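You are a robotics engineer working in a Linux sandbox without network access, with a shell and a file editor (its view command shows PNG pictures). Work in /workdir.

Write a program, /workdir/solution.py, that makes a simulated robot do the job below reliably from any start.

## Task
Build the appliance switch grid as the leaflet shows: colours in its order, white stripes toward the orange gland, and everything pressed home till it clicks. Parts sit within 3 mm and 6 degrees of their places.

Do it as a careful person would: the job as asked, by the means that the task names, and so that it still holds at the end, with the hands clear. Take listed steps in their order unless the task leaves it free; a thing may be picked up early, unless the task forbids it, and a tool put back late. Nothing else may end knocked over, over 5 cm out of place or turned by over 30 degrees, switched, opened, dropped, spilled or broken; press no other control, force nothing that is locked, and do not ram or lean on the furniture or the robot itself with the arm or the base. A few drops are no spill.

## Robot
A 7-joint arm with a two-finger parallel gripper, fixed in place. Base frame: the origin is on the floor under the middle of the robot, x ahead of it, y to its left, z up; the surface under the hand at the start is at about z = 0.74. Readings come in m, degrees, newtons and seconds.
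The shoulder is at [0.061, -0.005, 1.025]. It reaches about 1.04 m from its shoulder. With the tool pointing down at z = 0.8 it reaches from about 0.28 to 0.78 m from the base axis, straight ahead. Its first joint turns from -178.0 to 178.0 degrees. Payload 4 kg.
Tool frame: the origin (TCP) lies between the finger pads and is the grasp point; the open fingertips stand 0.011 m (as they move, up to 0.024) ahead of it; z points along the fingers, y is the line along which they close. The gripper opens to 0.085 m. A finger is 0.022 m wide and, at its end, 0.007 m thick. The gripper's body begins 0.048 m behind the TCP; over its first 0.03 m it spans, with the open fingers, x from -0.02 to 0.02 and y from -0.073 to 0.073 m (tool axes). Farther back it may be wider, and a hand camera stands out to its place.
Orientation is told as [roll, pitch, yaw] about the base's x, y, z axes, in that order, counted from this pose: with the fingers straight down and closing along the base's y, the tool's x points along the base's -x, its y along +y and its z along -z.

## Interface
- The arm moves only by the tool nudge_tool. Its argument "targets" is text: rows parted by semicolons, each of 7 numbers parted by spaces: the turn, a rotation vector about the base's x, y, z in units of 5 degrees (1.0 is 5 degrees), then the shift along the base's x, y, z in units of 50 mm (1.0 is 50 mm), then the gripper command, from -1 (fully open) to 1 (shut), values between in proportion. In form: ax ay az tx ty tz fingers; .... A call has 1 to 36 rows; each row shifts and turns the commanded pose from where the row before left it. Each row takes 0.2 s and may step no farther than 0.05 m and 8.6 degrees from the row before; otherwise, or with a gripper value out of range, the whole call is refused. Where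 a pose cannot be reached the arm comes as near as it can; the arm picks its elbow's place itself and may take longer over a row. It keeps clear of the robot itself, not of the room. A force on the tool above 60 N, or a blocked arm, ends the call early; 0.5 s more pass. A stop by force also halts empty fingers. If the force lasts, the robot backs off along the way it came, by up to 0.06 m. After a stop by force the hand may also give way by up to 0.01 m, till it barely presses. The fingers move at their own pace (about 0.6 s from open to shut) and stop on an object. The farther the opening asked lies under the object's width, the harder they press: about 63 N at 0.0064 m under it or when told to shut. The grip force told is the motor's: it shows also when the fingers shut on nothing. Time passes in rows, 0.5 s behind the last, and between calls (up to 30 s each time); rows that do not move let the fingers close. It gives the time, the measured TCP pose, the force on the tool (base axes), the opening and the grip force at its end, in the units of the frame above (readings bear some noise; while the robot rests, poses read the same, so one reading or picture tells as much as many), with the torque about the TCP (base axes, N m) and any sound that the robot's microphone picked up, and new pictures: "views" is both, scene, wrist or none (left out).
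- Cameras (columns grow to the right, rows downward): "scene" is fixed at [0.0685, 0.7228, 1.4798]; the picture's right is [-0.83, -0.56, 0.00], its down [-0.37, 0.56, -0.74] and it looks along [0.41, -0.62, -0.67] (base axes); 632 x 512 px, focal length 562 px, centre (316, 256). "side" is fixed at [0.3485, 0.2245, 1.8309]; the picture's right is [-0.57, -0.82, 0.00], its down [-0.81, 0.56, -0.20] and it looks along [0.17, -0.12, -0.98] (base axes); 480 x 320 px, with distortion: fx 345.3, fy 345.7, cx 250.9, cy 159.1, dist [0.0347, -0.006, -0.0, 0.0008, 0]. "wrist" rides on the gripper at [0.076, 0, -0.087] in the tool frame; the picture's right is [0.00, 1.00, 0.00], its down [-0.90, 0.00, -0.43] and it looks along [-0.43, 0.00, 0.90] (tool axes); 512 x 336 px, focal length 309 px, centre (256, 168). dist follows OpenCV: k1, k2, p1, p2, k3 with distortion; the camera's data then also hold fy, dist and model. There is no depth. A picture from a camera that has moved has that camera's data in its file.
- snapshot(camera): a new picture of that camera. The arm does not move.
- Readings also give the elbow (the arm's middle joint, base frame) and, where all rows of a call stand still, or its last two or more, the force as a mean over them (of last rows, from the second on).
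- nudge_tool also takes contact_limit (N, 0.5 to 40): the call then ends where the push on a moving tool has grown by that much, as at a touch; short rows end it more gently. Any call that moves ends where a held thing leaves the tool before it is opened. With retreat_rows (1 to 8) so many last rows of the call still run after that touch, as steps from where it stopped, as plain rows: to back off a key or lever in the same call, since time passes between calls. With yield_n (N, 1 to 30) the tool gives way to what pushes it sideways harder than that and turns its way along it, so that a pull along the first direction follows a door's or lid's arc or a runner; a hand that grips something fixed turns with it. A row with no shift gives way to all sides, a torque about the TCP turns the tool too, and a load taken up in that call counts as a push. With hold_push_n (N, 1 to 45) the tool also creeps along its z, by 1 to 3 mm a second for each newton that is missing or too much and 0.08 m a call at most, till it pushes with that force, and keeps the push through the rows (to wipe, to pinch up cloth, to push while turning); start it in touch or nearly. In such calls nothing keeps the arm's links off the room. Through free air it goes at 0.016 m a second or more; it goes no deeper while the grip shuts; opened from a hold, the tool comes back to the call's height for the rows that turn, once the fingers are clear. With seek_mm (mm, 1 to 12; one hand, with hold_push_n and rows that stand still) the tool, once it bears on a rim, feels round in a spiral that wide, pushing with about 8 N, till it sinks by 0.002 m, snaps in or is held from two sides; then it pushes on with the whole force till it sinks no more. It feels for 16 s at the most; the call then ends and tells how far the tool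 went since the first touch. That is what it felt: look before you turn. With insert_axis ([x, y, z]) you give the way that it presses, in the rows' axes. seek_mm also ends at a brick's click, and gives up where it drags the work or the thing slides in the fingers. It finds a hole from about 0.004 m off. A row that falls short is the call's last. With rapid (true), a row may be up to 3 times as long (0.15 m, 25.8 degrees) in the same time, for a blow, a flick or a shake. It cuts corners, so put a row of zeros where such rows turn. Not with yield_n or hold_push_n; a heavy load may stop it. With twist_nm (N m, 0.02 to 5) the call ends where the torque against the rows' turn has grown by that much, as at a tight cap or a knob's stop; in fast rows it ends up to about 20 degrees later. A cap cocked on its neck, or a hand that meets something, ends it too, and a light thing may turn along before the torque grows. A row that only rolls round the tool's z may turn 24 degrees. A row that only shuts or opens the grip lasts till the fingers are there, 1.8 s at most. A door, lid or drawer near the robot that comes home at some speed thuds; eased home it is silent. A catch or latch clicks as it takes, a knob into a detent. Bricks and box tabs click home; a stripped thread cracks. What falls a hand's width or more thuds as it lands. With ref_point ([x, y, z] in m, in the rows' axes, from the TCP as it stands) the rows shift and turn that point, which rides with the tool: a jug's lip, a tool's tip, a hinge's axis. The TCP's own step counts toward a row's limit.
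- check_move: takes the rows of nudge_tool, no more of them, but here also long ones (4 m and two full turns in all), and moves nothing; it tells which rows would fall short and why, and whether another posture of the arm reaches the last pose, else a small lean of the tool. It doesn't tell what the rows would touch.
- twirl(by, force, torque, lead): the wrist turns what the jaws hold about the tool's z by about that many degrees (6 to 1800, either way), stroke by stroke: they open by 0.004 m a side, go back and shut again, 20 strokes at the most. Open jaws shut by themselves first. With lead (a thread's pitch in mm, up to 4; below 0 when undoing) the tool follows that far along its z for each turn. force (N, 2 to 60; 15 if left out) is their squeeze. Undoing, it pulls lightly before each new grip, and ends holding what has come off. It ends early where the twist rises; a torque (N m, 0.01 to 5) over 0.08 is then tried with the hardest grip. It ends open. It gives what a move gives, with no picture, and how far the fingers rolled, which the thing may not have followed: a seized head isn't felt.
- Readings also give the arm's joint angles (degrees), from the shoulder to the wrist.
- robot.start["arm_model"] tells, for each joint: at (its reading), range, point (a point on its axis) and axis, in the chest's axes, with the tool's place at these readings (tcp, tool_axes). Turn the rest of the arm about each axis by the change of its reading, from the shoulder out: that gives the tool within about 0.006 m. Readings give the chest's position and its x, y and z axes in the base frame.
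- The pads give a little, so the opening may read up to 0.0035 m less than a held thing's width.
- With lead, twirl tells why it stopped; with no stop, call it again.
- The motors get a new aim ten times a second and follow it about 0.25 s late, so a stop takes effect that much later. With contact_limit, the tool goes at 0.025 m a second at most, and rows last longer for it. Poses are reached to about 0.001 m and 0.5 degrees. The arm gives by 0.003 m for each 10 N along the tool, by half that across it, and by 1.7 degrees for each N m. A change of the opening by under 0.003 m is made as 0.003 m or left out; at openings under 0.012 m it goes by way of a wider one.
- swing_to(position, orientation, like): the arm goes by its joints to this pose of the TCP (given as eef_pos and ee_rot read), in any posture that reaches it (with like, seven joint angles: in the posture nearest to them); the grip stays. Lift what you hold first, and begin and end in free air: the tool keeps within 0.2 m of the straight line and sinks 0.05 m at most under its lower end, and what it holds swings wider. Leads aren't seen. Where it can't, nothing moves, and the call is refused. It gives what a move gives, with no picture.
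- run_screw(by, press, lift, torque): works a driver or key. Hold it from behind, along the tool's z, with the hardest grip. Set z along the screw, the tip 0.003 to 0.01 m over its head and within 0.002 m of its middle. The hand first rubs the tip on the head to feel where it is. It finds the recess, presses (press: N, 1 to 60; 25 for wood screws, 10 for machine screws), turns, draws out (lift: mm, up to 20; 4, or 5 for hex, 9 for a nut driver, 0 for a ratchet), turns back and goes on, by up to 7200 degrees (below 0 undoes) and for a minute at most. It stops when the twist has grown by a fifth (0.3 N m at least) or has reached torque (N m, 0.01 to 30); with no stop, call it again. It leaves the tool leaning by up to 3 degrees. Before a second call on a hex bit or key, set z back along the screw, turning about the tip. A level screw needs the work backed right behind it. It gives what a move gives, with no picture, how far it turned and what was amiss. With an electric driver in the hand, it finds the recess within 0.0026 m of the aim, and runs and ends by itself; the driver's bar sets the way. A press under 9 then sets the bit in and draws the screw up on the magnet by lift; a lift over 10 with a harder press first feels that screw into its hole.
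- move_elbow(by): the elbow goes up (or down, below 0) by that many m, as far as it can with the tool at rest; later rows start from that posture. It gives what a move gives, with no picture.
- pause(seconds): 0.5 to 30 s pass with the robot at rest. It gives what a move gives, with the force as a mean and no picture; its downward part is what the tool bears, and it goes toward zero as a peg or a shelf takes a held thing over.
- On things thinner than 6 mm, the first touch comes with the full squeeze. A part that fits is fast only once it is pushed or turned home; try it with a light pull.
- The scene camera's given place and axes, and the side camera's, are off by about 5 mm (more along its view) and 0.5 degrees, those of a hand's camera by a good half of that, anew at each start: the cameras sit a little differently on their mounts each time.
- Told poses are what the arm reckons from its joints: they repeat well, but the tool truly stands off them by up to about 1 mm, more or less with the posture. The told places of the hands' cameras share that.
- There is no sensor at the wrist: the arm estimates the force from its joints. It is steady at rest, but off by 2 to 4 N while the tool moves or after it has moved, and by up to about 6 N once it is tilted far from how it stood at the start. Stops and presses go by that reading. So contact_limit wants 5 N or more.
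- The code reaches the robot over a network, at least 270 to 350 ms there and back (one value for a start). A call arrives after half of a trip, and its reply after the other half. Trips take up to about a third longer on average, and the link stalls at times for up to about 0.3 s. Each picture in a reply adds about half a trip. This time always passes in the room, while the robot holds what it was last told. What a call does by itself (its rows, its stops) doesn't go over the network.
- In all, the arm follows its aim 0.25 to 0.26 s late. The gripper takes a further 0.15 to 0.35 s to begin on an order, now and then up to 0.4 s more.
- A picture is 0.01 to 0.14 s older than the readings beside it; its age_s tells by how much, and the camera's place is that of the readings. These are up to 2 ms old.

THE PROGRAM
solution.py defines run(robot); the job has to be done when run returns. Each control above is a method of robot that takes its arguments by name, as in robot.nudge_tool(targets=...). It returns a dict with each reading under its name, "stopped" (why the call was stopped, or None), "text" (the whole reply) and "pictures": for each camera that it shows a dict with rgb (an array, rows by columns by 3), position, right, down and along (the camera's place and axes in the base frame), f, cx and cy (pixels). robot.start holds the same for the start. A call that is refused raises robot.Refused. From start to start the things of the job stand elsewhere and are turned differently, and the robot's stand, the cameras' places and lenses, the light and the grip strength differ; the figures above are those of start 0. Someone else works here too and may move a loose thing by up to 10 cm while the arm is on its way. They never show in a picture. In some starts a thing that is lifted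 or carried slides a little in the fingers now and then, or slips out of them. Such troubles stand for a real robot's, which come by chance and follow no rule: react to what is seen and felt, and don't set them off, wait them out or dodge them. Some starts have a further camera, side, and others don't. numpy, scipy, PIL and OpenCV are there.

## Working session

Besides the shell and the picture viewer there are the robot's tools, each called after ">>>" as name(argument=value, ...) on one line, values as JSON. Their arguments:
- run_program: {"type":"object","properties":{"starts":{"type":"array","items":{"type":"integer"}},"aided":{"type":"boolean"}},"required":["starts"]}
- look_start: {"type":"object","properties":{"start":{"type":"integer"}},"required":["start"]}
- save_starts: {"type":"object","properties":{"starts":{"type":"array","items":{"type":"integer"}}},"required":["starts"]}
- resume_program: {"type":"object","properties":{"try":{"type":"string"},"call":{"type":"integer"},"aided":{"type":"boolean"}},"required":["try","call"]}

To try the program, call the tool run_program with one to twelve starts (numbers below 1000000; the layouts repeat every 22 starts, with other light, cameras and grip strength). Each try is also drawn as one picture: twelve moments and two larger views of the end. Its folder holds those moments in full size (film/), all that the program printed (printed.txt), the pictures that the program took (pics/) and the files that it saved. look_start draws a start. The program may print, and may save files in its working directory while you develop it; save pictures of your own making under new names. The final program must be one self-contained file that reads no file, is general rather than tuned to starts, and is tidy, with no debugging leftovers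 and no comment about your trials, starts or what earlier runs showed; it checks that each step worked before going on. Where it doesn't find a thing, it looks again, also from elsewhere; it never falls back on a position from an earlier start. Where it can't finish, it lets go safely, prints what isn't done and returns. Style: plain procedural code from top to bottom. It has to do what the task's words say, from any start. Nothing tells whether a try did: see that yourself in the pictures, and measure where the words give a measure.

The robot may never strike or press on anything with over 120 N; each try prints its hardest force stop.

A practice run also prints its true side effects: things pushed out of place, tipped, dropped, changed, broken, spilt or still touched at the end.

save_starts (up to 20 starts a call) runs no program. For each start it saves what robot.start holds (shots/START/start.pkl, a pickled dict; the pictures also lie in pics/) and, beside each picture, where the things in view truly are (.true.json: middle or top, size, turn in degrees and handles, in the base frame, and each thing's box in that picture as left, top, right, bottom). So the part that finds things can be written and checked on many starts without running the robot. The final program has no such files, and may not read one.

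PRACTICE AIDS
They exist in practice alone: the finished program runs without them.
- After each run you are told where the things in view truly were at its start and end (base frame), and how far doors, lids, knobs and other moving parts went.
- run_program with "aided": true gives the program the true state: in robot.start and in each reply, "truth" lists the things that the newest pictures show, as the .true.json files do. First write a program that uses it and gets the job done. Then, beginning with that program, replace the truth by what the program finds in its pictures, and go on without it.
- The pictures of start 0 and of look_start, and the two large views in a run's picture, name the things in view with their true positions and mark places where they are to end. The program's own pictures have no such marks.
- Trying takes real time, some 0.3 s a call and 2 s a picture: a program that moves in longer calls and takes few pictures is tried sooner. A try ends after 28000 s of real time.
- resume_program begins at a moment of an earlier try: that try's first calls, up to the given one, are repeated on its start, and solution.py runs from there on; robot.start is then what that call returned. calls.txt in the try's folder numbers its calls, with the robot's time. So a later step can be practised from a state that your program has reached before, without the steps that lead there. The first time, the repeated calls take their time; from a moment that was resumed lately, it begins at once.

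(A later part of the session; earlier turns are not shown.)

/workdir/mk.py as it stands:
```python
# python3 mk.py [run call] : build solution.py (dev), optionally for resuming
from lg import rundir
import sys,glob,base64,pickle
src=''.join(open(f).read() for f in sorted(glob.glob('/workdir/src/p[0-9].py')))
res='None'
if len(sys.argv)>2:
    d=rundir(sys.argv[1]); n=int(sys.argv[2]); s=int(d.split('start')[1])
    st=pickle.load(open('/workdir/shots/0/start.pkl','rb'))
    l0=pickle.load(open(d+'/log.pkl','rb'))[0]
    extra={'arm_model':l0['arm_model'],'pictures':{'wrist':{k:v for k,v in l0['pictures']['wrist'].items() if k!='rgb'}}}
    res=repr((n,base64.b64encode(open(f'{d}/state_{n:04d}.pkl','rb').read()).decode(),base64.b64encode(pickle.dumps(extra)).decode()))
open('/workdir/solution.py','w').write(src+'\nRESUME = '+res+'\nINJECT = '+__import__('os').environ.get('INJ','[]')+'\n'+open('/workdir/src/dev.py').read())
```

```bash
cd /workdir && cat src/p4.py
```

```text
# ---------------------------------------------------------------- looking around

def camera_pose(target, distance, bearing, slant):
    """The hand's pose from which the camera looks at the target, slanting toward the bearing."""
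    R = turn(Z, bearing + 180) @ turn(Y, slant + angle(S.mount[:3, 2], Z)) @ TOOL_DOWN
    return pose(R, target - R @ (S.mount[:3, 3] + distance * S.mount[:3, 2]))


def can_look_from(H, target, ignored=None):
    room, height = hand_room(H, FULL_OPENING, others())
    eye = apply(H, S.mount[:3, 3])
    return (spare_reach(H) > 4 and room > 0.02 and height > 0.045
            and not hidden_by(others(ignored), eye, target[None])[0])


def viewpoints(target, distance, ignored=None, slants=(-10, 10, -25, 25, 35)):
    outward = heading(target - S.shoulder)
    for farther, higher in ((0, 0), (0.06, 0), (0, 0.08)):
        for side in (0, 40, -40, 80, -80):
            for slant in slants:
                H = camera_pose(target + higher * Z, distance + farther, outward + side, slant)
                if can_look_from(H, target + higher * Z, ignored):
                    yield H
                    break


def view_from(H):
    """Take a picture from this pose of the empty hand; None if it cannot get there."""
    if not travel(H):
        return None
    if opening() < FULL_OPENING - 0.003:
        set_opening(FULL_OPENING)
    raise_elbow()
    return take_view()


def view_of(target, distance, ignored=None, skip=0, **options):
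    """A picture of the target, from the best place or, with skip, from another one."""
    places = list(itertools.islice(viewpoints(target, distance, ignored, **options), skip + 2))
    for H in places[skip:] + places[:skip]:
        view = view_from(H)
        if view is not None:
            return view
    raise Stuck("there is no place to look from")


def sweep(height, shift=0):
    """Pictures of the bench, in two arcs around the robot."""
    near = [(0.47, bearing, -5) for bearing in (-30, 5, 40)]
    far = [(0.76, bearing, 12) for bearing in (52, 34, 16, -2, -20, -38)]
    for radius, bearing, slant in near + far:
        target = S.shoulder * (1, 1, 0) + radius * turn(Z, bearing + shift) @ X + S.bench * Z
        H = camera_pose(target, height, bearing + shift, slant)
        view = view_from(H) if hand_room(H, FULL_OPENING, others())[0] > 0.02 else None
        if view is not None:
            yield view


def fixture(kind, colour, T):
    S.things.append(SimpleNamespace(kind=kind, colour=colour, T=T, fixed=True, tumbled=False))
    return S.things[-1]


def locate(kind, colour, views):
    """Find a thing that stays where it is; look again from other places if the views lack it."""
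    for shift in (9, -9, None):
        found = [thing for view in views for thing in spot(view, kind, colour, S.things)]
        if found:
            best = max(found, key=lambda thing: thing.merit + 0.3 * thing.shown)
            return fixture(kind, colour, fit(S.shapes[kind], best.T, views, S.things, reaches=(6, 4, 3))[0])
        if shift is not None:
            views = list(sweep(0.5, shift))
    raise Stuck(f"the {kind} is not to be seen")


def turn_to_gland(box, views):
    """Of the box's four likely headings, take the one that puts the gland on the orange."""
    gland = S.shapes["box"].solids[2]
    headings = [box.T @ pose(turn(Z, yaw)) for yaw in range(0, 360, 90)]
    orange = [sum((colours(view)["orange"] * silhouette(view, [gland], T)).sum() for view in views) for T in headings]
    if max(orange) < 30 or sorted(orange)[-2] > 0.5 * max(orange):
        raise Stuck("the box's gland is not to be seen")
    box.T = headings[int(np.argmax(orange))]


def calibrate(box, views):
    """Fit the box, the bench's height and the camera's seat on the hand to views from several sides."""
    shape, so_far = S.shapes["box"], np.zeros(12 + 3 * len(views))
    spread = [5, 5, 0.7, 0, 0, 3] + [3, 3, 3, 0.4, 0.4, 0.4] + [0.3] * 3 * len(views)
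    for reach in (10, 8, 6, 4, 3, 2, 1.5, 1.5):
        pivot, found = box.T[:3, 3], []
        for k, view in enumerate(views):
            points, along = outline(view, shape, box.T, others(box))
            offset, weight, slope = match_edges(view, points, along, reach)
            arm_error = np.zeros((len(points), 3 * len(views)))
            arm_error[:, 3 * k:3 * k + 3] = slope * MM
            camera = -motion_rows(slope, points - view.T[:3, 3], view.T[:3, :3])
            found.append((np.c_[motion_rows(slope, points - pivot), camera, arm_error], offset, weight))
        rows, offset, weight = (np.concatenate(column) for column in zip(*found))
        step = robust_step(rows, offset, weight, reach, spread, so_far)
        so_far[:12] += step[:12]
        box.T = moved(box.T, step[:3] * MM, step[3:6])
        S.camera_fix = S.camera_fix @ pose(turn(step[9:12]), step[6:9] * MM)
        for view in views:
            place_view(view)
    S.bench = box.T[2, 3]
    return np.average(np.abs(offset - rows @ step) < 0.7, weights=weight)


def from_edge():
    """How far each cell of the bench's grid lies inside its edge."""
    _, labels, stats, _ = cv2.connectedComponentsWithStats(cv2.morphologyEx(S.bare.astype("u1"), cv2.MORPH_OPEN, None))
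    top = np.argwhere(labels == 1 + stats[1:, cv2.CC_STAT_AREA].argmax())[:, ::-1]
    return cv2.distanceTransform(fill(S.bare.shape, [top]), cv2.DIST_L2, 3) * 0.02


def free_spots(radius, things, near):
    """Bare places of this radius on the bench at a handy distance; roomy ones near the given point come first."""
    awkward = np.abs(norm((BENCH_GRID - S.shoulder)[..., :2], axis=2) - 0.52)
    bare = (cv2.distanceTransform(S.bare.astype("u1"), cv2.DIST_L2, 3) * 0.02 > radius + 0.015) & (awkward < 0.13)
    cells = BENCH_GRID[bare] + S.bench * Z
    room = np.min([distance_to(S.shapes[t.kind], apply(inv(t.T), cells + 0.005 * Z)) for t in things], axis=0)
    merit = (np.minimum(room - radius, 0.06) - 0.15 * awkward[bare] + 0.25 * np.minimum(from_edge()[bare], 0.27)
             - 0.08 * norm(cells - near, axis=1) - 0.02 * norm(cells - S.box.T[:3, 3], axis=1))
    spots = []
    for k in np.argsort(-merit):
        if room[k] > radius + 0.012 and all(norm(cells[k] - other) > 0.05 for other in spots):
            spots.append(cells[k])
    return spots[:20]


def calibrate_fingers():
    """Find where the fingers stand against the camera: sideways by sight, lengthwise by touching the bench."""
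    set_opening(0.03)
    spots = free_spots(0.04, S.things, S.aim[:3, 3])
    if not spots:
        raise Stuck("there is no free place on the bench")
    H = pose(turn(Z, heading(spots[0] - S.shoulder) + 180) @ TOOL_DOWN, spots[0] + tip_ahead(0.03) * Z)
    if not travel(moved(H, 0.012 * Z)):
        raise Stuck("the bench is out of reach")
    view = take_view()
    view.fingers[:] = 0
    seen, _ = fit(make_shape(finger_pads(view.gap), 1), view.hand, [view], (), (0.15, 1, 0.15, 0, 0, 0), axes=H[:3, :3])
    heights = []
    for _ in range(3):
        follow([moved(H, -0.005 * Z)], 0.003, contact_limit=6)
        heights.append(hand()[2, 3] - tip_ahead(opening()) - S.bench)
        follow([moved(H, 0.008 * Z)])
    S.hand_offset = pose(p=(0, (inv(view.hand) @ seen)[1, 3], np.clip(np.mean(heights), -0.003, 0.003)))
    S.aim = S.aim @ S.hand_offset


def study_box(box, far_views):
    target = apply(box.T, 0.035 * Z)
    outward, views = heading(target - S.shoulder), []
    for side, slant, distance in ((0, -5, 0.33), (0, 25, 0.24), (0, -35, 0.24), (70, -25, 0.22), (70, 15, 0.26),
                                  (130, -25, 0.26), (-70, -25, 0.22), (-70, 15, 0.26), (-130, -25, 0.26)):
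        H = camera_pose(target, distance, outward + side, slant)
        view = view_from(H) if can_look_from(H, target, box) else None
        if view is not None:
            views.append(view)
    turn_to_gland(box, views + far_views)
    if len(views) < 4 or calibrate(box, views) < 0.5:
        raise Stuck("the box could not be measured")
    return views


def colour_order(view, leaflet):
    """The switches' colours in the leaflet's plan view, left to right with the gland on top."""
    grid = np.mgrid[0:0.21:MM, 0.005:0.1:MM, 0:1][..., 0].transpose(1, 2, 0)
    pixels, places = project(view, apply(leaflet.T, grid)), {}
    for colour in SWITCH_COLOURS:
        mask = (sample(colours(view)[colour], pixels) > 0.5).astype("u1")
        mask = cv2.morphologyEx(mask, cv2.MORPH_CLOSE, np.ones((2, 2)))
        count, _, stats, centres = cv2.connectedComponentsWithStats(cv2.erode(mask, np.ones((2, 2))))
        places[colour] = [centres[k][::-1] for k in range(1, count) if stats[k, cv2.CC_STAT_AREA] > 3]
    warm = sample(np.maximum(colours(view)["orange"], colours(view)["red"]), pixels) > 0.5
    for row in itertools.product(*places.values()):
        row = np.array(row)
        gaps = np.diff(np.sort(row[:, 0]))
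        if np.ptp(row[:, 1]) < 3 and 5 < gaps.min() and np.ptp(gaps) < 3:
            off = np.argwhere(warm) - row.mean(0)
            gland = off[(np.abs(off[:, 0]) < gaps.mean()) & (np.abs(off[:, 1]) > gaps.mean()), 1]
            if len(gland) > 5:
                return [SWITCH_COLOURS[k] for k in np.argsort(row[:, 0] * np.sign(np.median(gland)))]
    return None


def read_leaflet(leaflet):
    for skip in range(4):
        view = view_of(apply(leaflet.T, (0.1, 0.05, 0.002)), 0.26, skip=skip, slants=(25, 15, 35, 5))
        take_in(view)
        order = colour_order(view, leaflet)
        if order:
            return order
    raise Stuck("the leaflet's colour order could not be read")


def read_rack(rack):
    """Find the fuses that stand in the rack, and tell their colours by how red they are."""
    shape = S.shapes["fuse"]
    for skip in range(8):
        view = view_of(apply(rack.T, 0.015 * Z), 0.19, rack, skip, slants=(35, -35, 25, -25))
        rack.T, _ = fit(S.shapes["rack"], rack.T, [view], others(rack))
        take_in(view)
        fuses, redness = [], []
        for x in (-0.0675, -0.0225, 0.0225, 0.0675):
            T, support = fit(shape, rack.T @ pose(p=x * X), [view], others(), (0.3, 0.3, 0, 0, 0, 0), (2, 1.5))
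            toward = (view.T[:3, 3] - T[:3, 3]) * (1, 1, 0)
            body = T[:3, 3] + 0.003 * toward / norm(toward) + np.linspace(0.012, 0.017, 6)[:, None] * Z
            if support > 0.4 and in_picture(view, body).all() and not hidden_by(others(), view.T[:3, 3], body).any():
                fuses.append(T)
                redness.append(tints(sample(view.rgb, project(view, body)[None])[0].mean(0))[0] - S.wood[0])
        dbg("fuses", np.round(redness, 2))
        if len(fuses) == 4 and np.diff(np.sort(redness))[::2].min() > 0.12:
            for k, name in zip(np.argsort(redness), ("black", "brown", "brown", "red")):
                fixture("fuse", name, fuses[k]).slot = inv(rack.T) @ fuses[k]
            return
    raise Stuck("the fuses in the rack could not be told apart")


def survey():
    """Learn where everything is. Gives the switches' colours in the leaflet's order."""
    views = list(sweep(0.46))
    bench = [tints(view.rgb)[:200].reshape(-1, 3) for view in views]
    S.wood = np.median(np.vstack(bench), axis=0)
    box = locate("box", "mixed", views)
    leaflet = locate("leaflet", "white", views)
    close_views = study_box(box, views)
    for view in views:
        place_view(view)
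    leaflet.T, _ = fit(S.shapes["leaflet"], leaflet.T, views, others(leaflet))
    S.box, S.assembly, S.rack = box, [box], locate("rack", "brown", views)
    plates = [plate for view in views for plate in spot(view, "plate", "white", S.things)]
    for plate in sorted(plates, key=lambda plate: -plate.merit)[:1]:
        if plate.T[2, 3] > S.bench + 0.01:
            fixture("stand", "brown", moved(plate.T, (S.bench - plate.T[2, 3]) * Z))
    for view in views + close_views:
        take_in(view)
    order = read_leaflet(leaflet)
    calibrate_fingers()
    read_rack(S.rack)
    return order


# ---------------------------------------------------------------- looking at a part, and for one

AROUND = ((0, 0), (0.1, 0), (0, 0.1), (-0.1, 0), (0, -0.1))


def loose(kind, colour):
    """The parts of this sort that are still to be fitted, in the order in which to take them."""
    found = [t for t in S.things if (t.kind, t.colour) == (kind, colour) and not hasattr(t, "site")]
    return sorted(found, key=lambda t: (not t.tumbled, not hasattr(t, "held"), norm(middle(t) - S.shoulder)))


def look_alikes(colour):
    """The known things that show this colour."""
    shows = dict(leaflet=[colour], box=["black", "grey", "brown"], frame=["black", "grey"], rack=["brown", "black"],
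                 cap=["black", "grey"], fuse=["white", "grey", "black"])
    return [t for t in S.things if colour == t.colour or colour in shows.get(t.kind, ())]


def views_around(target, distance):
    """Pictures of the target from three sides."""
    poses = [H for slant in (-10, -30, 25) for H in itertools.islice(viewpoints(target, distance, slants=(slant,)), 5)]
    chosen = poses[:1]
    while 0 < len(chosen) < min(3, len(poses)):
        chosen.append(max(poses, key=lambda H: min(angle((H @ S.mount)[:3, 2], (C @ S.mount)[:3, 2]) for C in chosen)))
    return [view for view in map(view_from, chosen) if view is not None]


def cut_out(view, evidence, point, radius):
    """A small picture of the evidence around the point, with its own camera data."""
    scale = 22 * norm(point - view.T[:3, 3]) / (view.f * radius)
    corner = 40 - scale * project(view, point)
    smooth = cv2.GaussianBlur(evidence, (0, 0), 0.5 / scale)
    return SimpleNamespace(T=view.T, f=view.f * scale, centre=view.centre * scale + corner,
                           rgb=cv2.warpAffine(smooth, np.c_[scale * np.eye(2), corner], (81, 81)))


def tumbled_pose(kind, colour, point, views):
    """The part near the point, in whatever pose best explains the views; None if there is none."""
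    shape, rng = S.shapes[kind], np.random.default_rng(0)
    unknown = [covered(view, look_alikes(colour), 0.001) for view in views]
    evidence = [((2 * colours(view)[colour] - 1) * ~mask).astype("f4") for view, mask in zip(views, unknown)]
    grid = (point * (1, 1, 0) + S.bench * Z
            + np.mgrid[-0.04:0.041:0.003, -0.04:0.041:0.003, 0.003:0.1:0.003].reshape(3, -1).T)
    blurs = [0.4 * shape.radius * view.f / norm(point - view.T[:3, 3]) for view in views]
    point = grid[sum(sample(cv2.GaussianBlur(e, (0, 0), blur), project(view, grid)[None])[0]
                     for view, e, blur in zip(views, evidence, blurs)).argmax()]
    cuts = [cut_out(view, e, point, shape.radius) for view, e in zip(views, evidence)]

    def rated(R, centre):
        T = pose(R, centre - R @ shape.middle)
        return sum(cut.rgb[silhouette(cut, shape.solids, T) > 0].sum() for cut in cuts), R, centre

    guesses = sorted((rated(R, point) for R in Rotation.random(400, rng).as_matrix()), key=lambda guess: -guess[0])
    best = None
    for guess in guesses[:24]:
        for size in np.geomspace(1, 0.1, 120):
            spin, shift = rng.normal(size=(2, 3)) * size
            trial = rated(turn(spin, 12) @ guess[1], guess[2] + shift * 0.08 * shape.radius)
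            guess = trial if trial[0] > guess[0] else guess
        thing = SimpleNamespace(kind=kind, colour=colour, fixed=False, tumbled=True, view=views[-1], range=np.inf)
        T = pose(guess[1], guess[2] - guess[1] @ shape.middle)
        thing.T, thing.support = fit(shape, T, views, S.things, (3, 3, 3, 8, 8, 8), (6, 5, 4, 3, 2, 1.5))
        _, filled, framed = np.mean([agreement(view, thing, mask) for view, mask in zip(views, unknown)], axis=0)
        points = apply(thing.T, shape.points)
        room = min(room_around(points, 0, S.things), points[:, 2].min() - S.bench)
        thing.merit = filled + framed - 1 + thing.support - 0.5 * ramp(abs(room), 0.0015, 0.01)
        if best is None or thing.merit > best.merit:
            best = thing
    dbg("  tumbled", kind, middle(best), round(best.merit, 2), round(best.support, 2), best.T[2, :3])
    return best if best.merit > 1.1 else None


def study(kind, colour, point):
    """Look from several sides at a part that may lean or lie on something. Tells whether it was made out."""
    views = views_around(point + 0.01 * Z, 0.17 + 1.2 * S.shapes[kind].radius)
    thing = tumbled_pose(kind, colour, point, views) if len(views) > 1 else None
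    if thing is not None:
        S.things.append(thing)
    return thing is not None


def strays(view, kind, colour):
    """Where the view shows patches of the colour, of about the part's size, that no known thing explains."""
    shape = S.shapes[kind]
    left = (colours(view)[colour] > 0.5) & ~covered(view, look_alikes(colour), 0.003)
    count, labels, _, centres = cv2.connectedComponentsWithStats(left.astype("u1"))
    areas = np.bincount(labels.ravel(), (left * view.pixel_area).ravel(), count)
    least_area = 0.35 * np.sort(np.ptp(shape.corners, axis=0))[1] * shape.radius
    points = []
    for k in np.argsort(-areas)[:3]:
        if least_area < areas[k] < 6 * shape.radius ** 2:
            high, low = (on_level(view, centres[k], S.bench + height) for height in (0.065, 0.015))
            points.append(high if np.abs(apply(inv(S.box.T), high)[:2]).max() < 0.08 else low)
    return points


def views_over(points):
    """Pictures from over these points, and then of the whole bench."""
    done = []
    for point in points:
        target = point * (1, 1, 0) + (S.bench + 0.09) * Z
        if all(norm(target - other) > 0.08 for other in done):
            done.append(target)
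            for H in itertools.islice(viewpoints(target, 0.22), 1):
                view = view_from(H)
                if view is not None:
                    yield view
    for height, shift in ((0.36, 0), (0.36, 9), (0.46, -9)):
        yield from sweep(height, shift)


def search(kind, colour, points):
    """Look for a part that has gone, first at these points."""
    known, studied = len(loose(kind, colour)), []
    for view in views_over(points):
        take_in(view)
        if len(loose(kind, colour)) > known:
            return
        for point in strays(view, kind, colour):
            if len(studied) < 6 and all(norm(point - other) > 0.03 for other in studied):
                studied.append(point)
                if study(kind, colour, point):
                    return
    raise Stuck(f"a {colour} {kind} is not to be found")


def stands_in_rack(fuse, view):
    S.rack.T, _ = fit(S.shapes["rack"], S.rack.T, [view], others(S.rack), (2, 2, 0, 0, 0, 1))
    fuse.T, support = fit(S.shapes["fuse"], S.rack.T @ fuse.slot, [view], others(fuse), (0.3, 0.3, 0, 0, 0, 0), (2, 1.5))
    fuse.view = view
    dbg("in rack", round(support, 2))
    return support > 0.3


def look_at(thing):
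    """Check from close by how the loose thing lies. Tells whether it is still there."""
    if thing.tumbled:
        return True
    for skip in (0, 1):
        view = view_of(middle(thing), 0.17 + 1.2 * S.shapes[thing.kind].radius, thing, skip)
        if thing.fixed:
            return stands_in_rack(thing, view)
        take_in(view, wanted=thing)
        if not is_known(thing) or thing.view is view and thing.merit > 1.4:
            return is_known(thing)
    forget(thing)
    if study(thing.kind, thing.colour, middle(thing)) and S.things[-1].merit > thing.merit:
        vars(thing).update(vars(S.things[-1]))
    S.things = [t for t in S.things if norm(middle(t) - middle(thing)) > 0.015 or t.kind != thing.kind] + [thing]
    return True
```

```bash
cd /workdir && cat src/p5.py
```

```text
# ---------------------------------------------------------------- choosing a grip and a place to go with it

# a grip on the neck of a lying module with which it can then be stood up
STAND_UP = dict.fromkeys(("switch", "holder"), pose(turn(Y, 65) @ TOOL_DOWN, (0.0135, 0, 0.0225)))


def make_hold(kind, axis, centre, width, play, lowest=-50, final=False):
    """A pair of faces to grip. In the plane between the fingers: where the pads bear, and what is in their way."""
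    shape, centre, width = S.shapes[kind], np.multiply(centre, MM), width * MM
    plane = np.array([v for v in (Z, X, Y) if v @ axis == 0])
    grid = centre + np.mgrid[-40:40.1:0.5, -40:40.1:0.5].reshape(2, -1).T * MM @ plane

    def solid(distance):
        return [distance_to(shape, grid + side * distance * axis) < 0.1 * MM for side in (-1, 1)]

    in_way = grid[:, 2] < lowest * MM
    for distance in np.arange(width / 2 + 0.6 * MM, width / 2 + (play / 2 + 7) * MM, 2 * MM):
        in_way |= np.any(solid(distance), axis=0)
    return SimpleNamespace(axis=axis, centre=centre, plane=plane, width=width, gap=width + play * MM, final=final,
                           grid=grid, in_way=in_way, face=grid[np.all(solid(width / 2 - 0.4 * MM), axis=0) & ~in_way])


def make_holds():
    """Frames and the plate are gripped through two windows, modules by the neck. Final holds suit the fitting."""
    holds = dict(frame=[make_hold("frame", X, (0, 0, 5), 61.2, 11, 1, True), make_hold("frame", Y, (0, 0, 5), 54, 12, 1)],
                 plate=[make_hold("plate", X, (0, y, 14.5), 61.2, 10, lowest, lowest > 10)
                        for y in (-30, 30) for lowest in (11.5, 4)],
                 fuse=[make_hold("fuse", Y, (0, 0, 20), 6.4, 10, 15.5, True)],
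                 cap=[make_hold("cap", Y, (0, 0, 9), 16.6, 12, 2.5, True)])
    for kind in ("switch", "holder"):
        holds[kind] = [make_hold(kind, Y, (0, 0, 8), 26, 12, final=True), make_hold(kind, Y, (0, 0, -11), 42, 12),
                       make_hold(kind, X, (0, 0, -8), 21.5, 12)]
    holds["holder"].append(make_hold("holder", Z, (0, 0, -5.25), 37.5, 12))
    return holds


def place_pads(hold, R, obstacles):
    """Poses of the hand, in the part's frame and turned by R, that lay the pads on the faces; each with that area.

    The first lays them on best. The second stays farther back, for when something is in the way.
    """
    shifts = np.arange(-9, 9.1)[:, None] * MM

    def depth_to_touch(points, margin):
        x, _, z = ((points - hold.centre) @ R).T
        return z - margin + np.interp((np.abs(x - shifts) - margin) / MM, (8, 10.1, 11, 11.1), (0, 0.9, 3, 1000)) * MM

    face = depth_to_touch(hold.face[::3], 0)
    depth = np.minimum(depth_to_touch(obstacles, MM).min(1), 0.012)
    area = 0.75 * (face < depth[:, None]).sum(1)
    k = np.argmax(area * (1 - np.abs(shifts[:, 0]) / 0.04))
    return [(pose(R, hold.centre + R @ (shifts[k, 0], 0, deep - tip_ahead(hold.width))), 0.75 * (face[k] < deep).sum())
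            for deep in (depth[k], depth[k] - 0.004)]


def backed(H, distance):
    return moved(H, -distance * H[:3, 2])


def tilt(H):
    return angle(H[:3, 2], -Z)


def strain(H, gap, things):
    """How awkward it is to come to H along the fingers and to rise from it; infinite if it cannot be done."""
    spare = spare_reach(H, backed(H, APPROACH), moved(H, 0.05 * Z))
    if spare < 2:
        return np.inf
    room, height = np.min([hand_room(backed(H, back), gap, things) for back in (0, 0.015, 0.03, APPROACH)], axis=0)
    if room < 1.5 * MM or height < 0.8 * MM:
        return np.inf
    return (tilt(H) / 45) ** 2 + 2 * ramp(spare, 20, 2) + 2 * ramp(room, 0.008, 0.001)


def grips_on(thing, things):
    """All ways to grip the thing where it lies among the things, the best first."""
    grips = []
    for twin in twins(thing.kind) if thing.kind in ROUND else [np.eye(4)]:
        T = thing.T @ twin
        for hold in S.holds[thing.kind]:
            slope = abs(T[2, :3] @ hold.axis)
            if slope > (0.8 if thing.tumbled else 0.2):
                continue
            lowest = apply(T, hold.grid)[:, 2] - slope * (hold.gap / 2 + 0.007)
            in_way = (hold.in_way | (lowest < S.bench + MM)).reshape(161, 161).astype("u1")
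            obstacles = hold.grid[(in_way > cv2.erode(in_way, None)).ravel()]
            for lean in range(0, 360, 5):
                z = turn(hold.axis, lean) @ -hold.plane[0]
                R = np.c_[np.cross(hold.axis, z), hold.axis, z]
                if tilt(T @ pose(R)) > 61:
                    continue
                for (shallow, (G, area)), flip in itertools.product(enumerate(place_pads(hold, R, obstacles)), (0, 180)):
                    G, share = G @ pose(turn(Z, flip)), area / min(len(hold.face) / 4, 200)
                    H = T @ G
                    if share > 0.12 and spare_reach(H) > 2:
                        cost = (tilt(H) / 45) ** 2 + 3 * ramp(share, 0.7, 0.1) + abs(joints_for(H)[0][6]) / 500 + shallow
                        grips.append(SimpleNamespace(hold=hold, twin=twin, G=G, H=H, cost=cost + (not hold.final)))
    possible = []
    for grip in sorted(grips, key=lambda grip: grip.cost)[:1500]:
        grip.cost += strain(grip.H, grip.hold.gap, things)
        if grip.cost < np.inf:
            possible.append(grip)
        if len(possible) == 300:
            break
    return sorted(possible, key=lambda grip: grip.cost)


def seat_for(place, thing, hold, G):
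    """The pose in its place that the thing can be brought to with this grip, or None."""
    if not hold.final or tilt(G) > (50 if thing.kind == "fuse" else 4):
        return None
    if thing.kind == "plate":
        seat = twin_nearest("plate", place.T, thing.T)
        return seat if (seat[:3, :3] @ hold.centre) @ S.box.T[:3, 0] > 0 and spare_reach(seat @ G) > 8 else None
    best = np.inf, None
    for twin in twins(thing.kind):
        H = place.T @ twin @ G
        across = abs(H[:3, 1] @ S.box.T[:3, 0])
        if thing.kind not in ROUND or across > 0.99 or tilt(G) > 4:
            cost = strain(H, hold.width + 0.004, others(thing, S.box, place.site)) if thing.kind in ROUND else 0
            cost += abs(joints_for(H)[0][6]) / 500 - across / 2
            if cost < best[0]:
                best = cost, place.T @ twin
    return best[1]


def rest_for(thing, rest, hold, G, spots):
    """A pose on the bench, resting in the given way, that the thing can be brought to with this grip; or None."""
    best, things = (7, None), others(thing)
    to_stand_up = thing.kind in STAND_UP and rest[2, 2] < 0.9
    for rank, cell in enumerate(spots):
        yaws = heading(cell - S.shoulder) + np.arange(0, 360, 20)
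        for yaw in [heading(thing.T[:3, 0])] if thing.kind == "plate" else yaws:
            base = pose(turn(Z, yaw), cell * (1, 1, 0)) @ rest
            later = None
            for twin in twins(thing.kind) if rest[2, 2] < 0.9 else [np.eye(4)]:
                H = base @ twin @ G
                cost = 0.1 * rank + abs(joints_for(H)[0][6]) / 200
                if abs(H[2, 1]) < 0.2 and tilt(H) < 72 and cost + (tilt(H) / 45) ** 2 < best[0]:
                    if later is None:
                        later = strain(base @ STAND_UP[thing.kind], 0.038, things) if to_stand_up else 0
                    cost += later if cost + later > best[0] else later + strain(H, hold.gap, things)
                    if cost < best[0]:
                        best = cost, base @ twin
    return best


def ways_to_rest(kind):
    """How a part may be put down on the way: upright if that is steady, else on its side."""
    upright, side = np.eye(3), turn(X, 90) if kind in ROUND else turn(Y, -85)
    ways = dict(frame=[upright], plate=[upright], fuse=[side]).get(kind, [upright, side])
    return [resting(kind, R) for R in ways]


def rest_for_load():
    """A free place on the bench for the held part, as it sits in the fingers; or None."""
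    load = S.load
    spots = free_spots(S.shapes[load.kind].radius, others(), S.aim[:3, 3])
    for rest in ways_to_rest(load.kind):
        goal = rest_for(load, rest, load.hold, inv(load.held), spots)[1]
        if goal is not None:
            return goal
    return None


def plan_move(thing, place):
    """A grip on the thing and its goal: its place if that grip allows it, else a handier pose on the bench."""
    grips = grips_on(thing, others(thing))
    for grip in grips if place is not None else ():
        if seat_for(place, thing, grip.hold, grip.G) is not None:
            return grip, None
    spots = free_spots(S.shapes[thing.kind].radius, others(thing), middle(thing))
    for rest in ways_to_rest(thing.kind):
        leans = [min(tilt(rest @ twin @ grip.G) for twin in twins(thing.kind)) for grip in grips]
        usable = [(grip.cost + (lean / 45) ** 2, grip) for grip, lean in zip(grips, leans)
                  if lean < 72 and not (thing.kind == "plate" and grip.hold.final)]
        best = np.inf, None, None
        for least, grip in sorted(usable, key=lambda pair: pair[0])[:14]:
            if least + 0.5 < best[0]:
                cost, T = rest_for(thing, rest, grip.hold, grip.G, spots)
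                if T is not None and grip.cost + cost < best[0]:
                    best = grip.cost + cost, grip, T
        if best[1] is not None:
            return best[1:]
    return None, None
```

```bash
cd /workdir && cat src/p6.py
```

```text
# ---------------------------------------------------------------- picking up and putting down

def name_of(thing):
    return f"{thing.colour} {thing.kind}"


def let_go(gap):
    """Open the fingers and draw the hand back along them."""
    if S.load is not None:
        S.load.T, S.load.range, S.load = hand() @ S.load.held, np.inf, None
    set_opening(gap)
    follow([backed(S.aim, APPROACH)])


def lift():
    """Raise the held part, first drawing it out from under whatever overhangs it."""
    points = apply(S.aim @ S.load.held, S.shapes[S.load.kind].points)

    def room(shift, things):
        return min(room_around(points + shift + height * Z, 0, things) for height in np.arange(0.004, 0.05, 0.004))

    if room(0, [t for t in others() if room_around(points, 0, [t]) > 0.003]) < 0.003:
        shifts = [distance * turn(Z, yaw) @ X for distance in (0, 0.01, 0.02, 0.035) for yaw in range(0, 360, 30)]
        shift = max(shifts, key=lambda shift: min(room(shift, others()), 0.006) - 0.05 * norm(shift))
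        dbg("  draw out", shift * 1000)
        follow([moved(S.aim, 0.004 * Z), moved(S.aim, shift + 0.004 * Z)], 0.01)
    follow([moved(S.aim, 0.05 * Z)])


def pick_up(thing, grip):
    """Grip the thing after a last look at it, and lift it. Tells whether it is in the hand."""
    hold, shape = grip.hold, S.shapes[thing.kind]
    S.fingers = finger_command(hold.gap)
    if not travel(backed(grip.H, APPROACH)):
        return False
    raise_elbow()
    view = take_view()
    take_in(view, spared=thing)
    if thing.fixed:
        there = stands_in_rack(thing, view)
    else:
        thing.T, _ = fit(shape, thing.T, [thing.view, view], others(thing), (3, 3, 0, 0, 0, 5), (5, 4, 3, 2))
        thing.T, support = fit(shape, thing.T, [view], others(thing), (0.3, 0.3, 0, 0, 0, 0.5), (3, 2, 1.5))
        _, filled, _ = agreement(view, thing, covered(view, others(thing)))
        there = support > 0.3 and filled > 0.5
        dbg("last look", round(support, 2), round(float(filled), 2))
    H = thing.T @ grip.twin @ grip.G
    dbg("  shift", (H - grip.H)[:3, 3] * 1000, "turn", turn_between(grip.H, H))
    thing.tumbled = False
    if not there or hand_room(H, hold.gap, others(thing))[0] < 0:
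        return False
    follow([backed(H, 0.03)])
    follow([H], 0.004, contact_limit=8)
    miss = (inv(hand()) @ H)[:3, 3]
    if miss[2] < 0.0025:
        set_opening(0)
    dbg("  miss", miss * 1000, "gap", opening())
    if abs(opening() - hold.width) > 0.002:
        let_go(hold.gap)
        return False
    thing.T, thing.fixed = thing.T @ grip.twin, False
    thing.held, thing.hold, thing.trail = moved(inv(grip.G), miss * (1, 0, 1)), hold, []
    S.load = thing
    lift()
    return True


def measure_load(view):
    """Fit the held part where it sits between the pads; it may have slid or turned there."""
    load, shape, axes = S.load, S.shapes[S.load.kind], view.hand[:3, :3]
    spread, starts = (3, 0.15, 2, 0.2, 3, 0.2), itertools.product(range(-12, 13, 3), range(-6, 13, 3), (0, -12, 12))
    if load.kind in ROUND:  # too little shows of these for more than a slide straight down
        spread, starts = (0.2, 0.1, 0.2, 0.2, 0.5, 0.2), [(*(-slide * axes[2, ::2]), 0) for slide in range(-3, 10)]
    best = -1, 0, None
    for x, z, spin in starts:
        R = turn(Y, spin)
        start = pose(R, (x * MM, 0, z * MM) + (np.eye(3) - R) @ apply(load.held, load.hold.centre)) @ load.held
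        T, support = fit(shape, view.hand @ start, [view], (), spread, (5, 4, 3, 2, 1.5), axes)
        change = inv(view.hand) @ T
        doubt = norm((change - load.held)[:3, 3]) / 0.05 + norm(turn_between(load.held, change)) / 150
        best = max(best, (support - doubt, support, change), key=lambda entry: entry[0])
    _, support, change = best
    dbg("  load", round(support, 2), (change - load.held)[:3, 3] * 1000, turn_between(load.held, change))
    if support > 0.4:
        load.held = change
    load.T = view.hand @ load.held
    return support > 0.4


def put_down(goal):
    """Set the held part on the bench: at about this pose, or else wherever there is room."""
    load = S.load
    for attempt in range(4):
        goal = rest_for_load() if goal is None else goal
        if goal is not None and travel(moved(goal @ inv(load.held), 0.05 * Z)):
            margin = 0.006 if measure_load(take_view()) else 0.025
            H = goal @ inv(load.held)
            follow([moved(H, (margin + 0.006) * Z)])
            follow([moved(H, -margin * Z)], 0.003, contact_limit=6)
            dbg("  down at", (hand() - H)[:3, 3] * 1000)
            if (hand() - H)[2, 3] < margin or attempt == 3:
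                let_go(load.hold.gap)
                load.T = goal
                return
        if goal is not None:
            S.bare &= norm((BENCH_GRID - goal[:3, 3])[..., :2], axis=2) > 0.03
        goal = None
    raise Stuck(f"there is no place to put the {name_of(load)} down")


def find_dropped():
    """Clear the hand, and look for the part along the way that it was carried."""
    load, S.load = S.load, None
    forget(load)
    follow([moved(S.aim, 0.06 * Z)])
    search(load.kind, load.colour, [point for leg in load.trail[::-1] for point in leg])


# ---------------------------------------------------------------- fitting a part in its place

def sight_error(view, centre, radius=0.05):
    """The small shift by which the assembly, around the centre, shows off its known pose in this view."""
    edges = [outline(view, S.shapes[t.kind], t.T, [u for u in S.things if u is not t]) for t in S.assembly]
    points, along = (np.concatenate(column) for column in zip(*edges))
    nearness = 1 / (1 + (norm(points - centre, axis=1) / radius) ** 2)
    so_far, error = np.zeros(6), np.eye(4)
    for reach in (5, 4, 3, 2, 1.5):
        offset, weight, slope = match_edges(view, apply(error, points), along, reach)
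        rows = motion_rows(slope, points - centre)
        so_far += robust_step(rows, offset, weight * nearness, reach, (1.5, 1.5, 0.7, 0.1, 0.1, 0.3), so_far)
        R = turn(so_far[3:])
        error = pose(R, centre - R @ centre + so_far[:3] * MM)
    dbg("  sight", so_far, len(points))
    return error


def stripe_side(view, T):
    """How much whiter the rocker of the switch at T is at its +y end than at its -y end, as a logarithm."""
    patch = np.mgrid[-4:4.1:0.5, 5:7.1:0.5, 16:17][..., 0].transpose(1, 2, 0) * MM
    ends = [sample(view.rgb, project(view, apply(T, patch * (1, side, 1)))).min(axis=2).mean() for side in (1, -1)]
    return np.log((ends[0] + 4) / (ends[1] + 4))


def push(force, seat, rows=8, **options):
    """Push toward the seat with this force."""
    nudge([S.aim] * rows, hold_push_n=force, insert_axis=[float(v) for v in -seat[:3, 2]], **options)


def height_over(seat):
    return (hand() @ S.load.held - seat)[2, 3]


def aim_at(seat, height):
    """Hover over the seat, look at the part and the assembly together, and give the seat as it shows."""
    load = S.load
    H = moved(seat @ inv(load.held), height * Z)
    if not over_box(S.aim, 0):  # turn the part beside the box, not over it
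        way = (S.aim - H)[:3, 3] * (1, 1, 0)
        stops = [moved(H, share * way) for share in np.linspace(0, 1, 30)]
        beside = [T for T in stops if not over_box(T, S.shapes[load.kind].radius)] + stops[-1:]
        if spare_reach(beside[0]) > 2 and travel(beside[0]):
            raise_elbow()
    if not travel(H):
        return None
    raise_elbow()
    view = take_view()
    if not measure_load(view):
        return None
    if load.kind == "fuse":
        return sight_error(view, apply(seat, ENTRY["fuse"] * Z), 0.008) @ seat
    return sight_error(view, seat[:3, 3]) @ seat


def thread(seat, entry):
    """Lower the held part into its opening until it meets the catch. Gives the seat as it showed, or None."""
    for attempt in range(4):
        seen = aim_at(seat, entry + 0.012)
        if seen is None:
            return None
        H = seen @ inv(S.load.held)
        follow([moved(H, (entry + 0.003) * Z)])
        for limit in (7, 14):  # a lead-in needs some push to steer the hand
            if height_over(seen) > entry - 0.004:
                follow([moved(H, -0.002 * Z)], 0.003, contact_limit=limit)
                dbg("  touch at", round(height_over(seen) * 1000, 1), (hand() - H)[:2, 3] * 1000)
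        if attempt and height_over(seen) > entry - 0.003:
            push(10, seen, seek_mm=3)
            push(2, seen)
            dbg("  sought", round(height_over(seen) * 1000, 1), (hand() - H)[:2, 3] * 1000)
        if height_over(seen) < entry - 0.003:
            return seen
        follow([moved(S.aim, 0.012 * Z)])
    return None


def press(stroke):
    """From a light touch, press straight down, harder each time, until a click.

    The arm is springy: each step also takes out the side force and the lean that the last one caused.
    The press ends if the hand sinks well beyond the stroke, as when the part slides in the fingers.
    """
    start, idle, total = hand(), force(), np.zeros((2, 3))
    outward = (start[:3, 3] - S.shoulder) * (1, 1, 0) / apart(start, pose(p=S.shoulder))
    goals, clicked = [14, 24, 33, 41, 47, 52, 54], False
    while goals and start[2, 3] - hand()[2, 3] < stroke + 0.004:
        goal, felt = goals.pop(0), (force() - idle) * total.any()
        down = (goal - felt[2]) * 0.52 * MM
        step = np.array([turn_between(hand(), start) + down / MM * 0.1 * np.cross(Z, outward),
                         felt * (1, 1, 0) * 0.4 * MM - down * (Z + 0.25 * outward)])
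        send([step / 3] * 3 + [0 * step] * 2)
        total = 0 * total if S.reply["stopped"] else total + step  # a stop takes the load off
        dbg("  push", goal, force() - idle, (hand() - start)[:3, 3] * 1000, turn_between(start, hand()), "snap" in S.reply["text"], S.reply["stopped"] or "")
        if "heard: snap" in S.reply["text"] and not clicked:
            goals, clicked = [min(goal, 40)], True
    if total.any():
        total[1] -= (hand() - start)[2, 3] * Z
        send([-total / 3] * 3)
    S.aim = hand()
    dbg("  eased", force() - idle, (hand() - start)[:3, 3] * 1000)


def look_in_place(kind, seat):
    """Look at the part that was let go at its seat. Gives its pose, or None, and the seat as it shows."""
    view = take_view()
    error = sight_error(view, seat[:3, 3])
    fits = [fit(S.shapes[kind], moved(error @ seat, height * MM * Z), [view], S.assembly, (0.7, 0.7, 2, 0.5, 0.5, 1),
                (5, 4, 3, 2, 1.5)) for height in range(0, 19, 3)]
    T, support = max(fits, key=lambda pair: pair[1] - (pair[0] - seat)[2, 3] / 0.1)
    dbg("  seated", round(support, 2), (T - error @ seat)[:3, 3] * 1000, turn_between(error @ seat, T))
    return T if support > 0.5 else None, error @ seat


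def press_from_above(kind, T, seen):
    """Press the part that stands at T down with the fingertips. Gives how far over its seat it stood."""
    gap, level = PRESS_ON[kind]
    H = pose(turn(Z, heading(S.aim[:3, 0]) + 180) @ TOOL_DOWN, apply(seen, (0, 0, level + tip_ahead(gap))))
    proud = max(0, (T - seen)[2, 3])
    S.fingers = finger_command(gap)
    follow([moved(H, (proud + 0.02) * Z)])
    set_opening(gap)
    follow([moved(H, -0.002 * Z)], 0.003, contact_limit=6)
    height = (hand() - H)[2, 3]
    dbg("  fingertips at", height * 1000)
    if height < ENTRY[kind] - 0.003:
        press(height)
    else:  # it rides on something: draw it over its seat
        follow([moved(S.aim, (seen - T)[:3, 3] * (1, 1, 0), turn_between(T, seen) * Z)], 0.001)
    follow([moved(H, (APPROACH + 0.015) * Z)])
    return height


def lower_plate(seat):
    """The fingers cannot follow the plate down between the switches, so it is let go just above its seat."""
    seen = aim_at(seat, 0.024)
    if seen is not None:
        tips = (seen @ inv(S.load.held))[2, 3] - tip_ahead(opening())
        H = moved(seen @ inv(S.load.held), (seen[2, 3] + 0.0225 - tips) * Z)
        follow([moved(H, 0.006 * Z)])
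        follow([H], 0.003, contact_limit=7)
        dbg("  release at", round(height_over(seen) * 1000, 1), (hand() - H)[:2, 3] * 1000)
    return seen


def fit_in(place):
    """Bring the held part home in its place. Tells whether it is."""
    load, kind, clicks = S.load, S.load.kind, S.clicks
    seat = seat_for(place, load, load.hold, inv(load.held))
    if kind == "switch":
        view = take_view()
        side = stripe_side(view, load.T) if measure_load(view) else 0
        dbg("  stripe", side)
        seat = place.T @ pose(turn(Z, 0 if side > 0 else 180)) if abs(side) > 0.25 else None
    if seat is None:
        return False
    seen = lower_plate(seat) if kind == "plate" else thread(seat, ENTRY[kind])
    if seen is None:
        return False
    if kind not in ("fuse", "plate"):
        press(height_over(seen))
    let_go(load.hold.width + (0.006 if kind == "plate" else 0.009))
    forget(load)
    for _ in range(5):
        T, seen = look_in_place(kind, seat)
        if T is None:
            search(kind, load.colour, [seat[:3, 3]])
            return False
        proud = (T - seen)[2, 3]
        if proud > 0.0028 or kind != "fuse" and S.clicks == clicks:
            proud = press_from_above(kind, T, seen) + 0.001
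        if proud < 0.0028 and (kind == "fuse" or S.clicks > clicks):
            return True
    raise Stuck(f"the {name_of(place)} did not click home")


# ---------------------------------------------------------------- the job

# the height over its seat at which a part enters; the opening and the level at which fingertips can press on it
ENTRY = dict(frame=0.0095, switch=0.024, holder=0.024, fuse=0.0133, cap=0.012, plate=0.006)
PRESS_ON = dict(frame=(0.0494, 0.01), switch=(0.031, 0.003), holder=(0.031, 0.003), fuse=(0, 0.0253), cap=(0, 0.0154),
                plate=(0, 0.016))
FUSE_FOR = dict(green="brown", blue="brown", yellow="black", red="red")


def list_places(order):
    """Every part's place in the box, in the order of the leaflet's steps."""
    def place(kind, colour, x, y, z, site=None):
        T = S.box.T @ pose(turn(Z, -90), np.multiply((x, y, z), MM))
        return SimpleNamespace(kind=kind, colour=colour, T=T, fixed=True, tumbled=False, site=site)

    ys = (42, 14, -14, -42)
    frames = [place("frame", "grey", x, 0, 46) for x in (30, -30)]
    switches = [place("switch", colour, 30, y, 56, frames[0]) for colour, y in zip(order, ys)]
    holders = [place("holder", "white", -30, y, 56, frames[1]) for y in ys]
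    fuses = [place("fuse", FUSE_FOR[colour], -30, y, 56.2, holder) for colour, y, holder in zip(order, ys, holders)]
    caps = [place("cap", "black", -30, y, 69.5, fuse) for y, fuse in zip(ys, fuses)]
    return frames + switches + holders + fuses + caps + [place("plate", "white", 0, 0, 52)]


def choose(place):
    """A loose part for the place, freshly seen, with a grip on it and its goal; or a part that is in its way."""
    passed_over = []
    for _ in range(12):
        if not loose(place.kind, place.colour):
            search(place.kind, place.colour, [])
        parts = [t for t in loose(place.kind, place.colour) if not any(t is other for other in passed_over)]
        if not parts:
            near = [(norm(middle(t) - middle(passed_over[0])) - S.shapes[t.kind].radius, t) for t in others(*passed_over)]
            parts = [t for gap, t in sorted(near, key=lambda pair: pair[0]) if gap < 0.12 and not t.fixed]
        if not parts:
            break
        thing = parts[0]
        if not look_at(thing):
            forget(thing)
            x, y, _ = middle(thing)
            if not loose(place.kind, place.colour):
                search(thing.kind, thing.colour, [np.array([x + dx, y + dy, 0]) for dx, dy in AROUND])
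            continue
        grip, goal = plan_move(thing, place if name_of(thing) == name_of(place) else None)
        if grip is not None:
            return thing, grip, goal
        passed_over.append(thing)
    raise Stuck(f"the {name_of(place)} cannot be gripped")


def install(place):
    for _ in range(14):
        thing, grip, goal = choose(place)
        dbg(name_of(thing), middle(thing), "tilt", round(angle(thing.T[:3, 2], Z)), "merit", round(getattr(thing, "merit", 0), 2), "grip", round(grip.hold.width * 1000), round(tilt(grip.H)), round(grip.cost, 2), "final" if goal is None else (goal[:3, 3], round(angle(goal[:3, 2], Z)), round(tilt(goal @ grip.G))))
        try:
            if pick_up(thing, grip) and goal is None and fit_in(place):
                S.things.append(place)
                S.assembly.append(place)
                return
            if S.load is not None:
                put_down(goal)
        except Dropped:
            print(f"The {name_of(thing)} slipped out of the fingers.")
            find_dropped()
    raise Stuck(f"the {name_of(place)} would not go in")


def set_up(robot):
    S.robot, S.reply, S.fingers, S.clicks = robot, robot.start, -1.0, 0
    S.hand_offset, S.camera_fix, S.hand_cache = np.eye(4), np.eye(4), {}
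    S.things, S.load, S.bench, S.bare = [], None, 0.74, np.zeros(BENCH_GRID.shape[:2], bool)
    S.shapes = make_shapes()
    S.holds = make_holds()
    S.mount = inv(told_pose()) @ camera_place(robot.start["pictures"]["wrist"])
    S.sightings, S.bias, S.aim, S.places = [], np.zeros(3), told_pose(), None
    read_arm(robot.start)


def run(robot):
    set_up(robot)
    try:
        S.places = list_places(survey())
        while S.places:
            install(S.places[0])
            S.places.pop(0)
        print("The switch grid is built.")
    except Stuck as reason:
        print(f"Stopped: {reason}.")
    follow([moved(S.aim, 0.08 * Z)])
```

```bash
cd /workdir && python3 mk.py && python3 -c "import solution" && nproc && free -g && df -h /workdir | tail -1 && cat sm.sh ev.py
```

```text
2
               total        used        free      shared  buff/cache   available
Mem:               3           0           3           0           0           3
Swap:              0           0           0
/dev/vda        252G  2.5G   79G   4% /
#!/bin/bash
# compact view of a run: sm.sh RUN [from-call]
python3 - "$@" <<'PY'
import sys,glob,re
a=sys.argv[1].split('.'); d=glob.glob(f'/workdir/runs/{int(a[0]):03d}_start'+(a[1] if len(a)>1 else '*'))[0]; lo=int(sys.argv[2]) if len(sys.argv)>2 else 0; hi=int(sys.argv[3]) if len(sys.argv)>3 else 9999
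out=[];n=0
for l in open(d+'/out.txt'):
    m=re.match(r'\[(\d+)\] (.*)',l.rstrip())
    if not m: out.append('\n'+l.rstrip()[:200]); continue
    n=int(m[1]); t=re.sub(r'\s+',' ',m[2]).replace('[ ','[').replace('array','').strip()
    if not lo<=n<=hi or t.startswith(('shift','eased','bo-mi','sight','plain')): continue
    if t.startswith('push'):
        if 'True' in t or 'stop' in t: out.append(' |click@'+t.split()[1]+(' blocked' if 'stop' in t else ''))
        continue
    t=re.sub(r'(-?\d+\.\d{3,})',lambda k:'%.2f'%float(k[1]),t)
    if t.startswith(('load','seated')): t=re.sub(r'(-?\d+\.\d+)',lambda k:'%.1f'%float(k[1]),t)
    if t.startswith('miss'): t='gap '+t.split()[-1] if abs(float(re.findall(r'-?\d+\.\d*',t)[2]))<1.2 else t
    if t.startswith(('gap','miss','stripe')): continue
    v=[float(x) for x in re.findall(r'-?\d+\.?\d*',t)]
    if t.startswith('last look') and v[0]>.6 and v[1]>.7: continue
    if t.startswith('in rack') and v[0]>.6: continue
    if t.startswith('load') and v[0]>.6 and max(map(abs,v[1:4]))<1.6 and max(map(abs,v[4:]))<2.5: continue
    if t.startswith('seated') and v[0]>.6 and max(map(abs,v[1:]))<1.3: out.append(' ok'); continue
    if t.startswith('down at') and abs(v[2])<1.5: continue
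    if t.startswith('touch at'): t='touch '+t.split()[2]
    if t.startswith('====='): out.append(f'\n[{n}] #{t.split()[1]} t{v[-1]:.0f}'); continue
    if ' merit ' in t: out.append(' >'+re.sub(r'[\[\](),]','',t).replace('tilt ','t').replace('merit ','m').replace('grip ','g').replace(' 0.',' .').replace('switch ','').replace('white ','').replace('grey ','')); continue
    out.append((f'\n[{n}] ' if not m[2].startswith(('  ','last','in rack')) else ' |')+t[:260])
print(''.join(out))
PY
# ev.py RUN[.START] ... : only the unusual events of runs
import sys,glob,re
for arg in sys.argv[1:]:
  a=arg.split('.')
  for d in sorted(glob.glob(f'/workdir/runs/{int(a[0]):03d}_start'+(a[1] if len(a)>1 else '*'))):
    out=[];kind='';picks=0;tot=0;cur='';mx=0
    for l in open(d+'/out.txt'):
        m=re.match(r'\[(\d+)\] (.*)',l.rstrip())
        if not m: out.append(l.strip()[:160]); continue
        n=int(m[1]); t=re.sub(r'\s+',' ',m[2]).replace('[ ','[').replace(' ]',']').replace('array','').strip()
        v=[float(x) for x in re.findall(r'-?\d+\.?\d*(?:e-?\d+)?',t)]
        r=lambda: re.sub(r'(-?\d+\.\d+)',lambda k:'%.1f'%float(k[1]),t)
        e=None
        if t.startswith('====='):
            if picks>3: out.append(f'{kind} {picks} picks')
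            kind=t.split()[2]; picks=0
        elif ' merit ' in t:
            picks+=1; tot+=1; cur=t; mer=float(t.split('merit ')[1].split()[0]); tl=float(t.split('tilt ')[1].split()[0])
            if 0<mer<1.45 or tl not in (0,85): e=re.sub(r'[\[\](),]','',t)
        elif t.startswith('last look'): e=r() if v[0]<.55 or v[1]<.65 else None
        elif t.startswith('in rack'): e=r() if v[0]<.6 else None
        elif t.startswith('load'): e=r() if v[0]<.55 or max(map(abs,v[1:4]))>3.2 or max(map(abs,v[4:]))>4 else None
        elif t.startswith('seated'): e=r() if v[0]<.6 or max(map(abs,v[1:]))>2.5 else None
        elif t.startswith('down at'): e=r() if abs(v[2])>2.6 else None
        elif t.startswith('touch at'): e=r() if v[0]>dict(frame=4,switch=19,holder=19,fuse=3,cap=6).get(kind,5) else None
        elif t.startswith('push'):
            if 'True' in t and v[0]>41: e=f'click@{v[0]:.0f}'
        elif t.startswith('stripe'): e=r() if abs(v[0])<.45 else None
        elif t.startswith('miss'): e=t if abs(v[2])>2.2 else None
        elif t.startswith('fingertips'): e=r() if kind!='plate' or abs(v[0])>2 else None
        elif t.startswith('release'): e=r() if abs(v[0]-10)>2.5 else None
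        elif t.startswith('fuses'): e=t if not(min(v)<.16 and max(v)>.9 and .28<sorted(v)[1] and sorted(v)[2]<.65) else None
        elif t.startswith(('shift','eased','bo-mi','sight',"['green', 'blue', 'yellow', 'red']")): pass
        elif t.startswith('real time'): e=f'{tot} picks, real {v[0]:.0f}'
        else: e=t.replace(' slipped out of the fingers.',' SLIP').replace('The ','')
        if e: out.append(f'[{n} {kind[:2]}] {e}')
    print('==',d.split('/')[-1],' | '.join(out))
```

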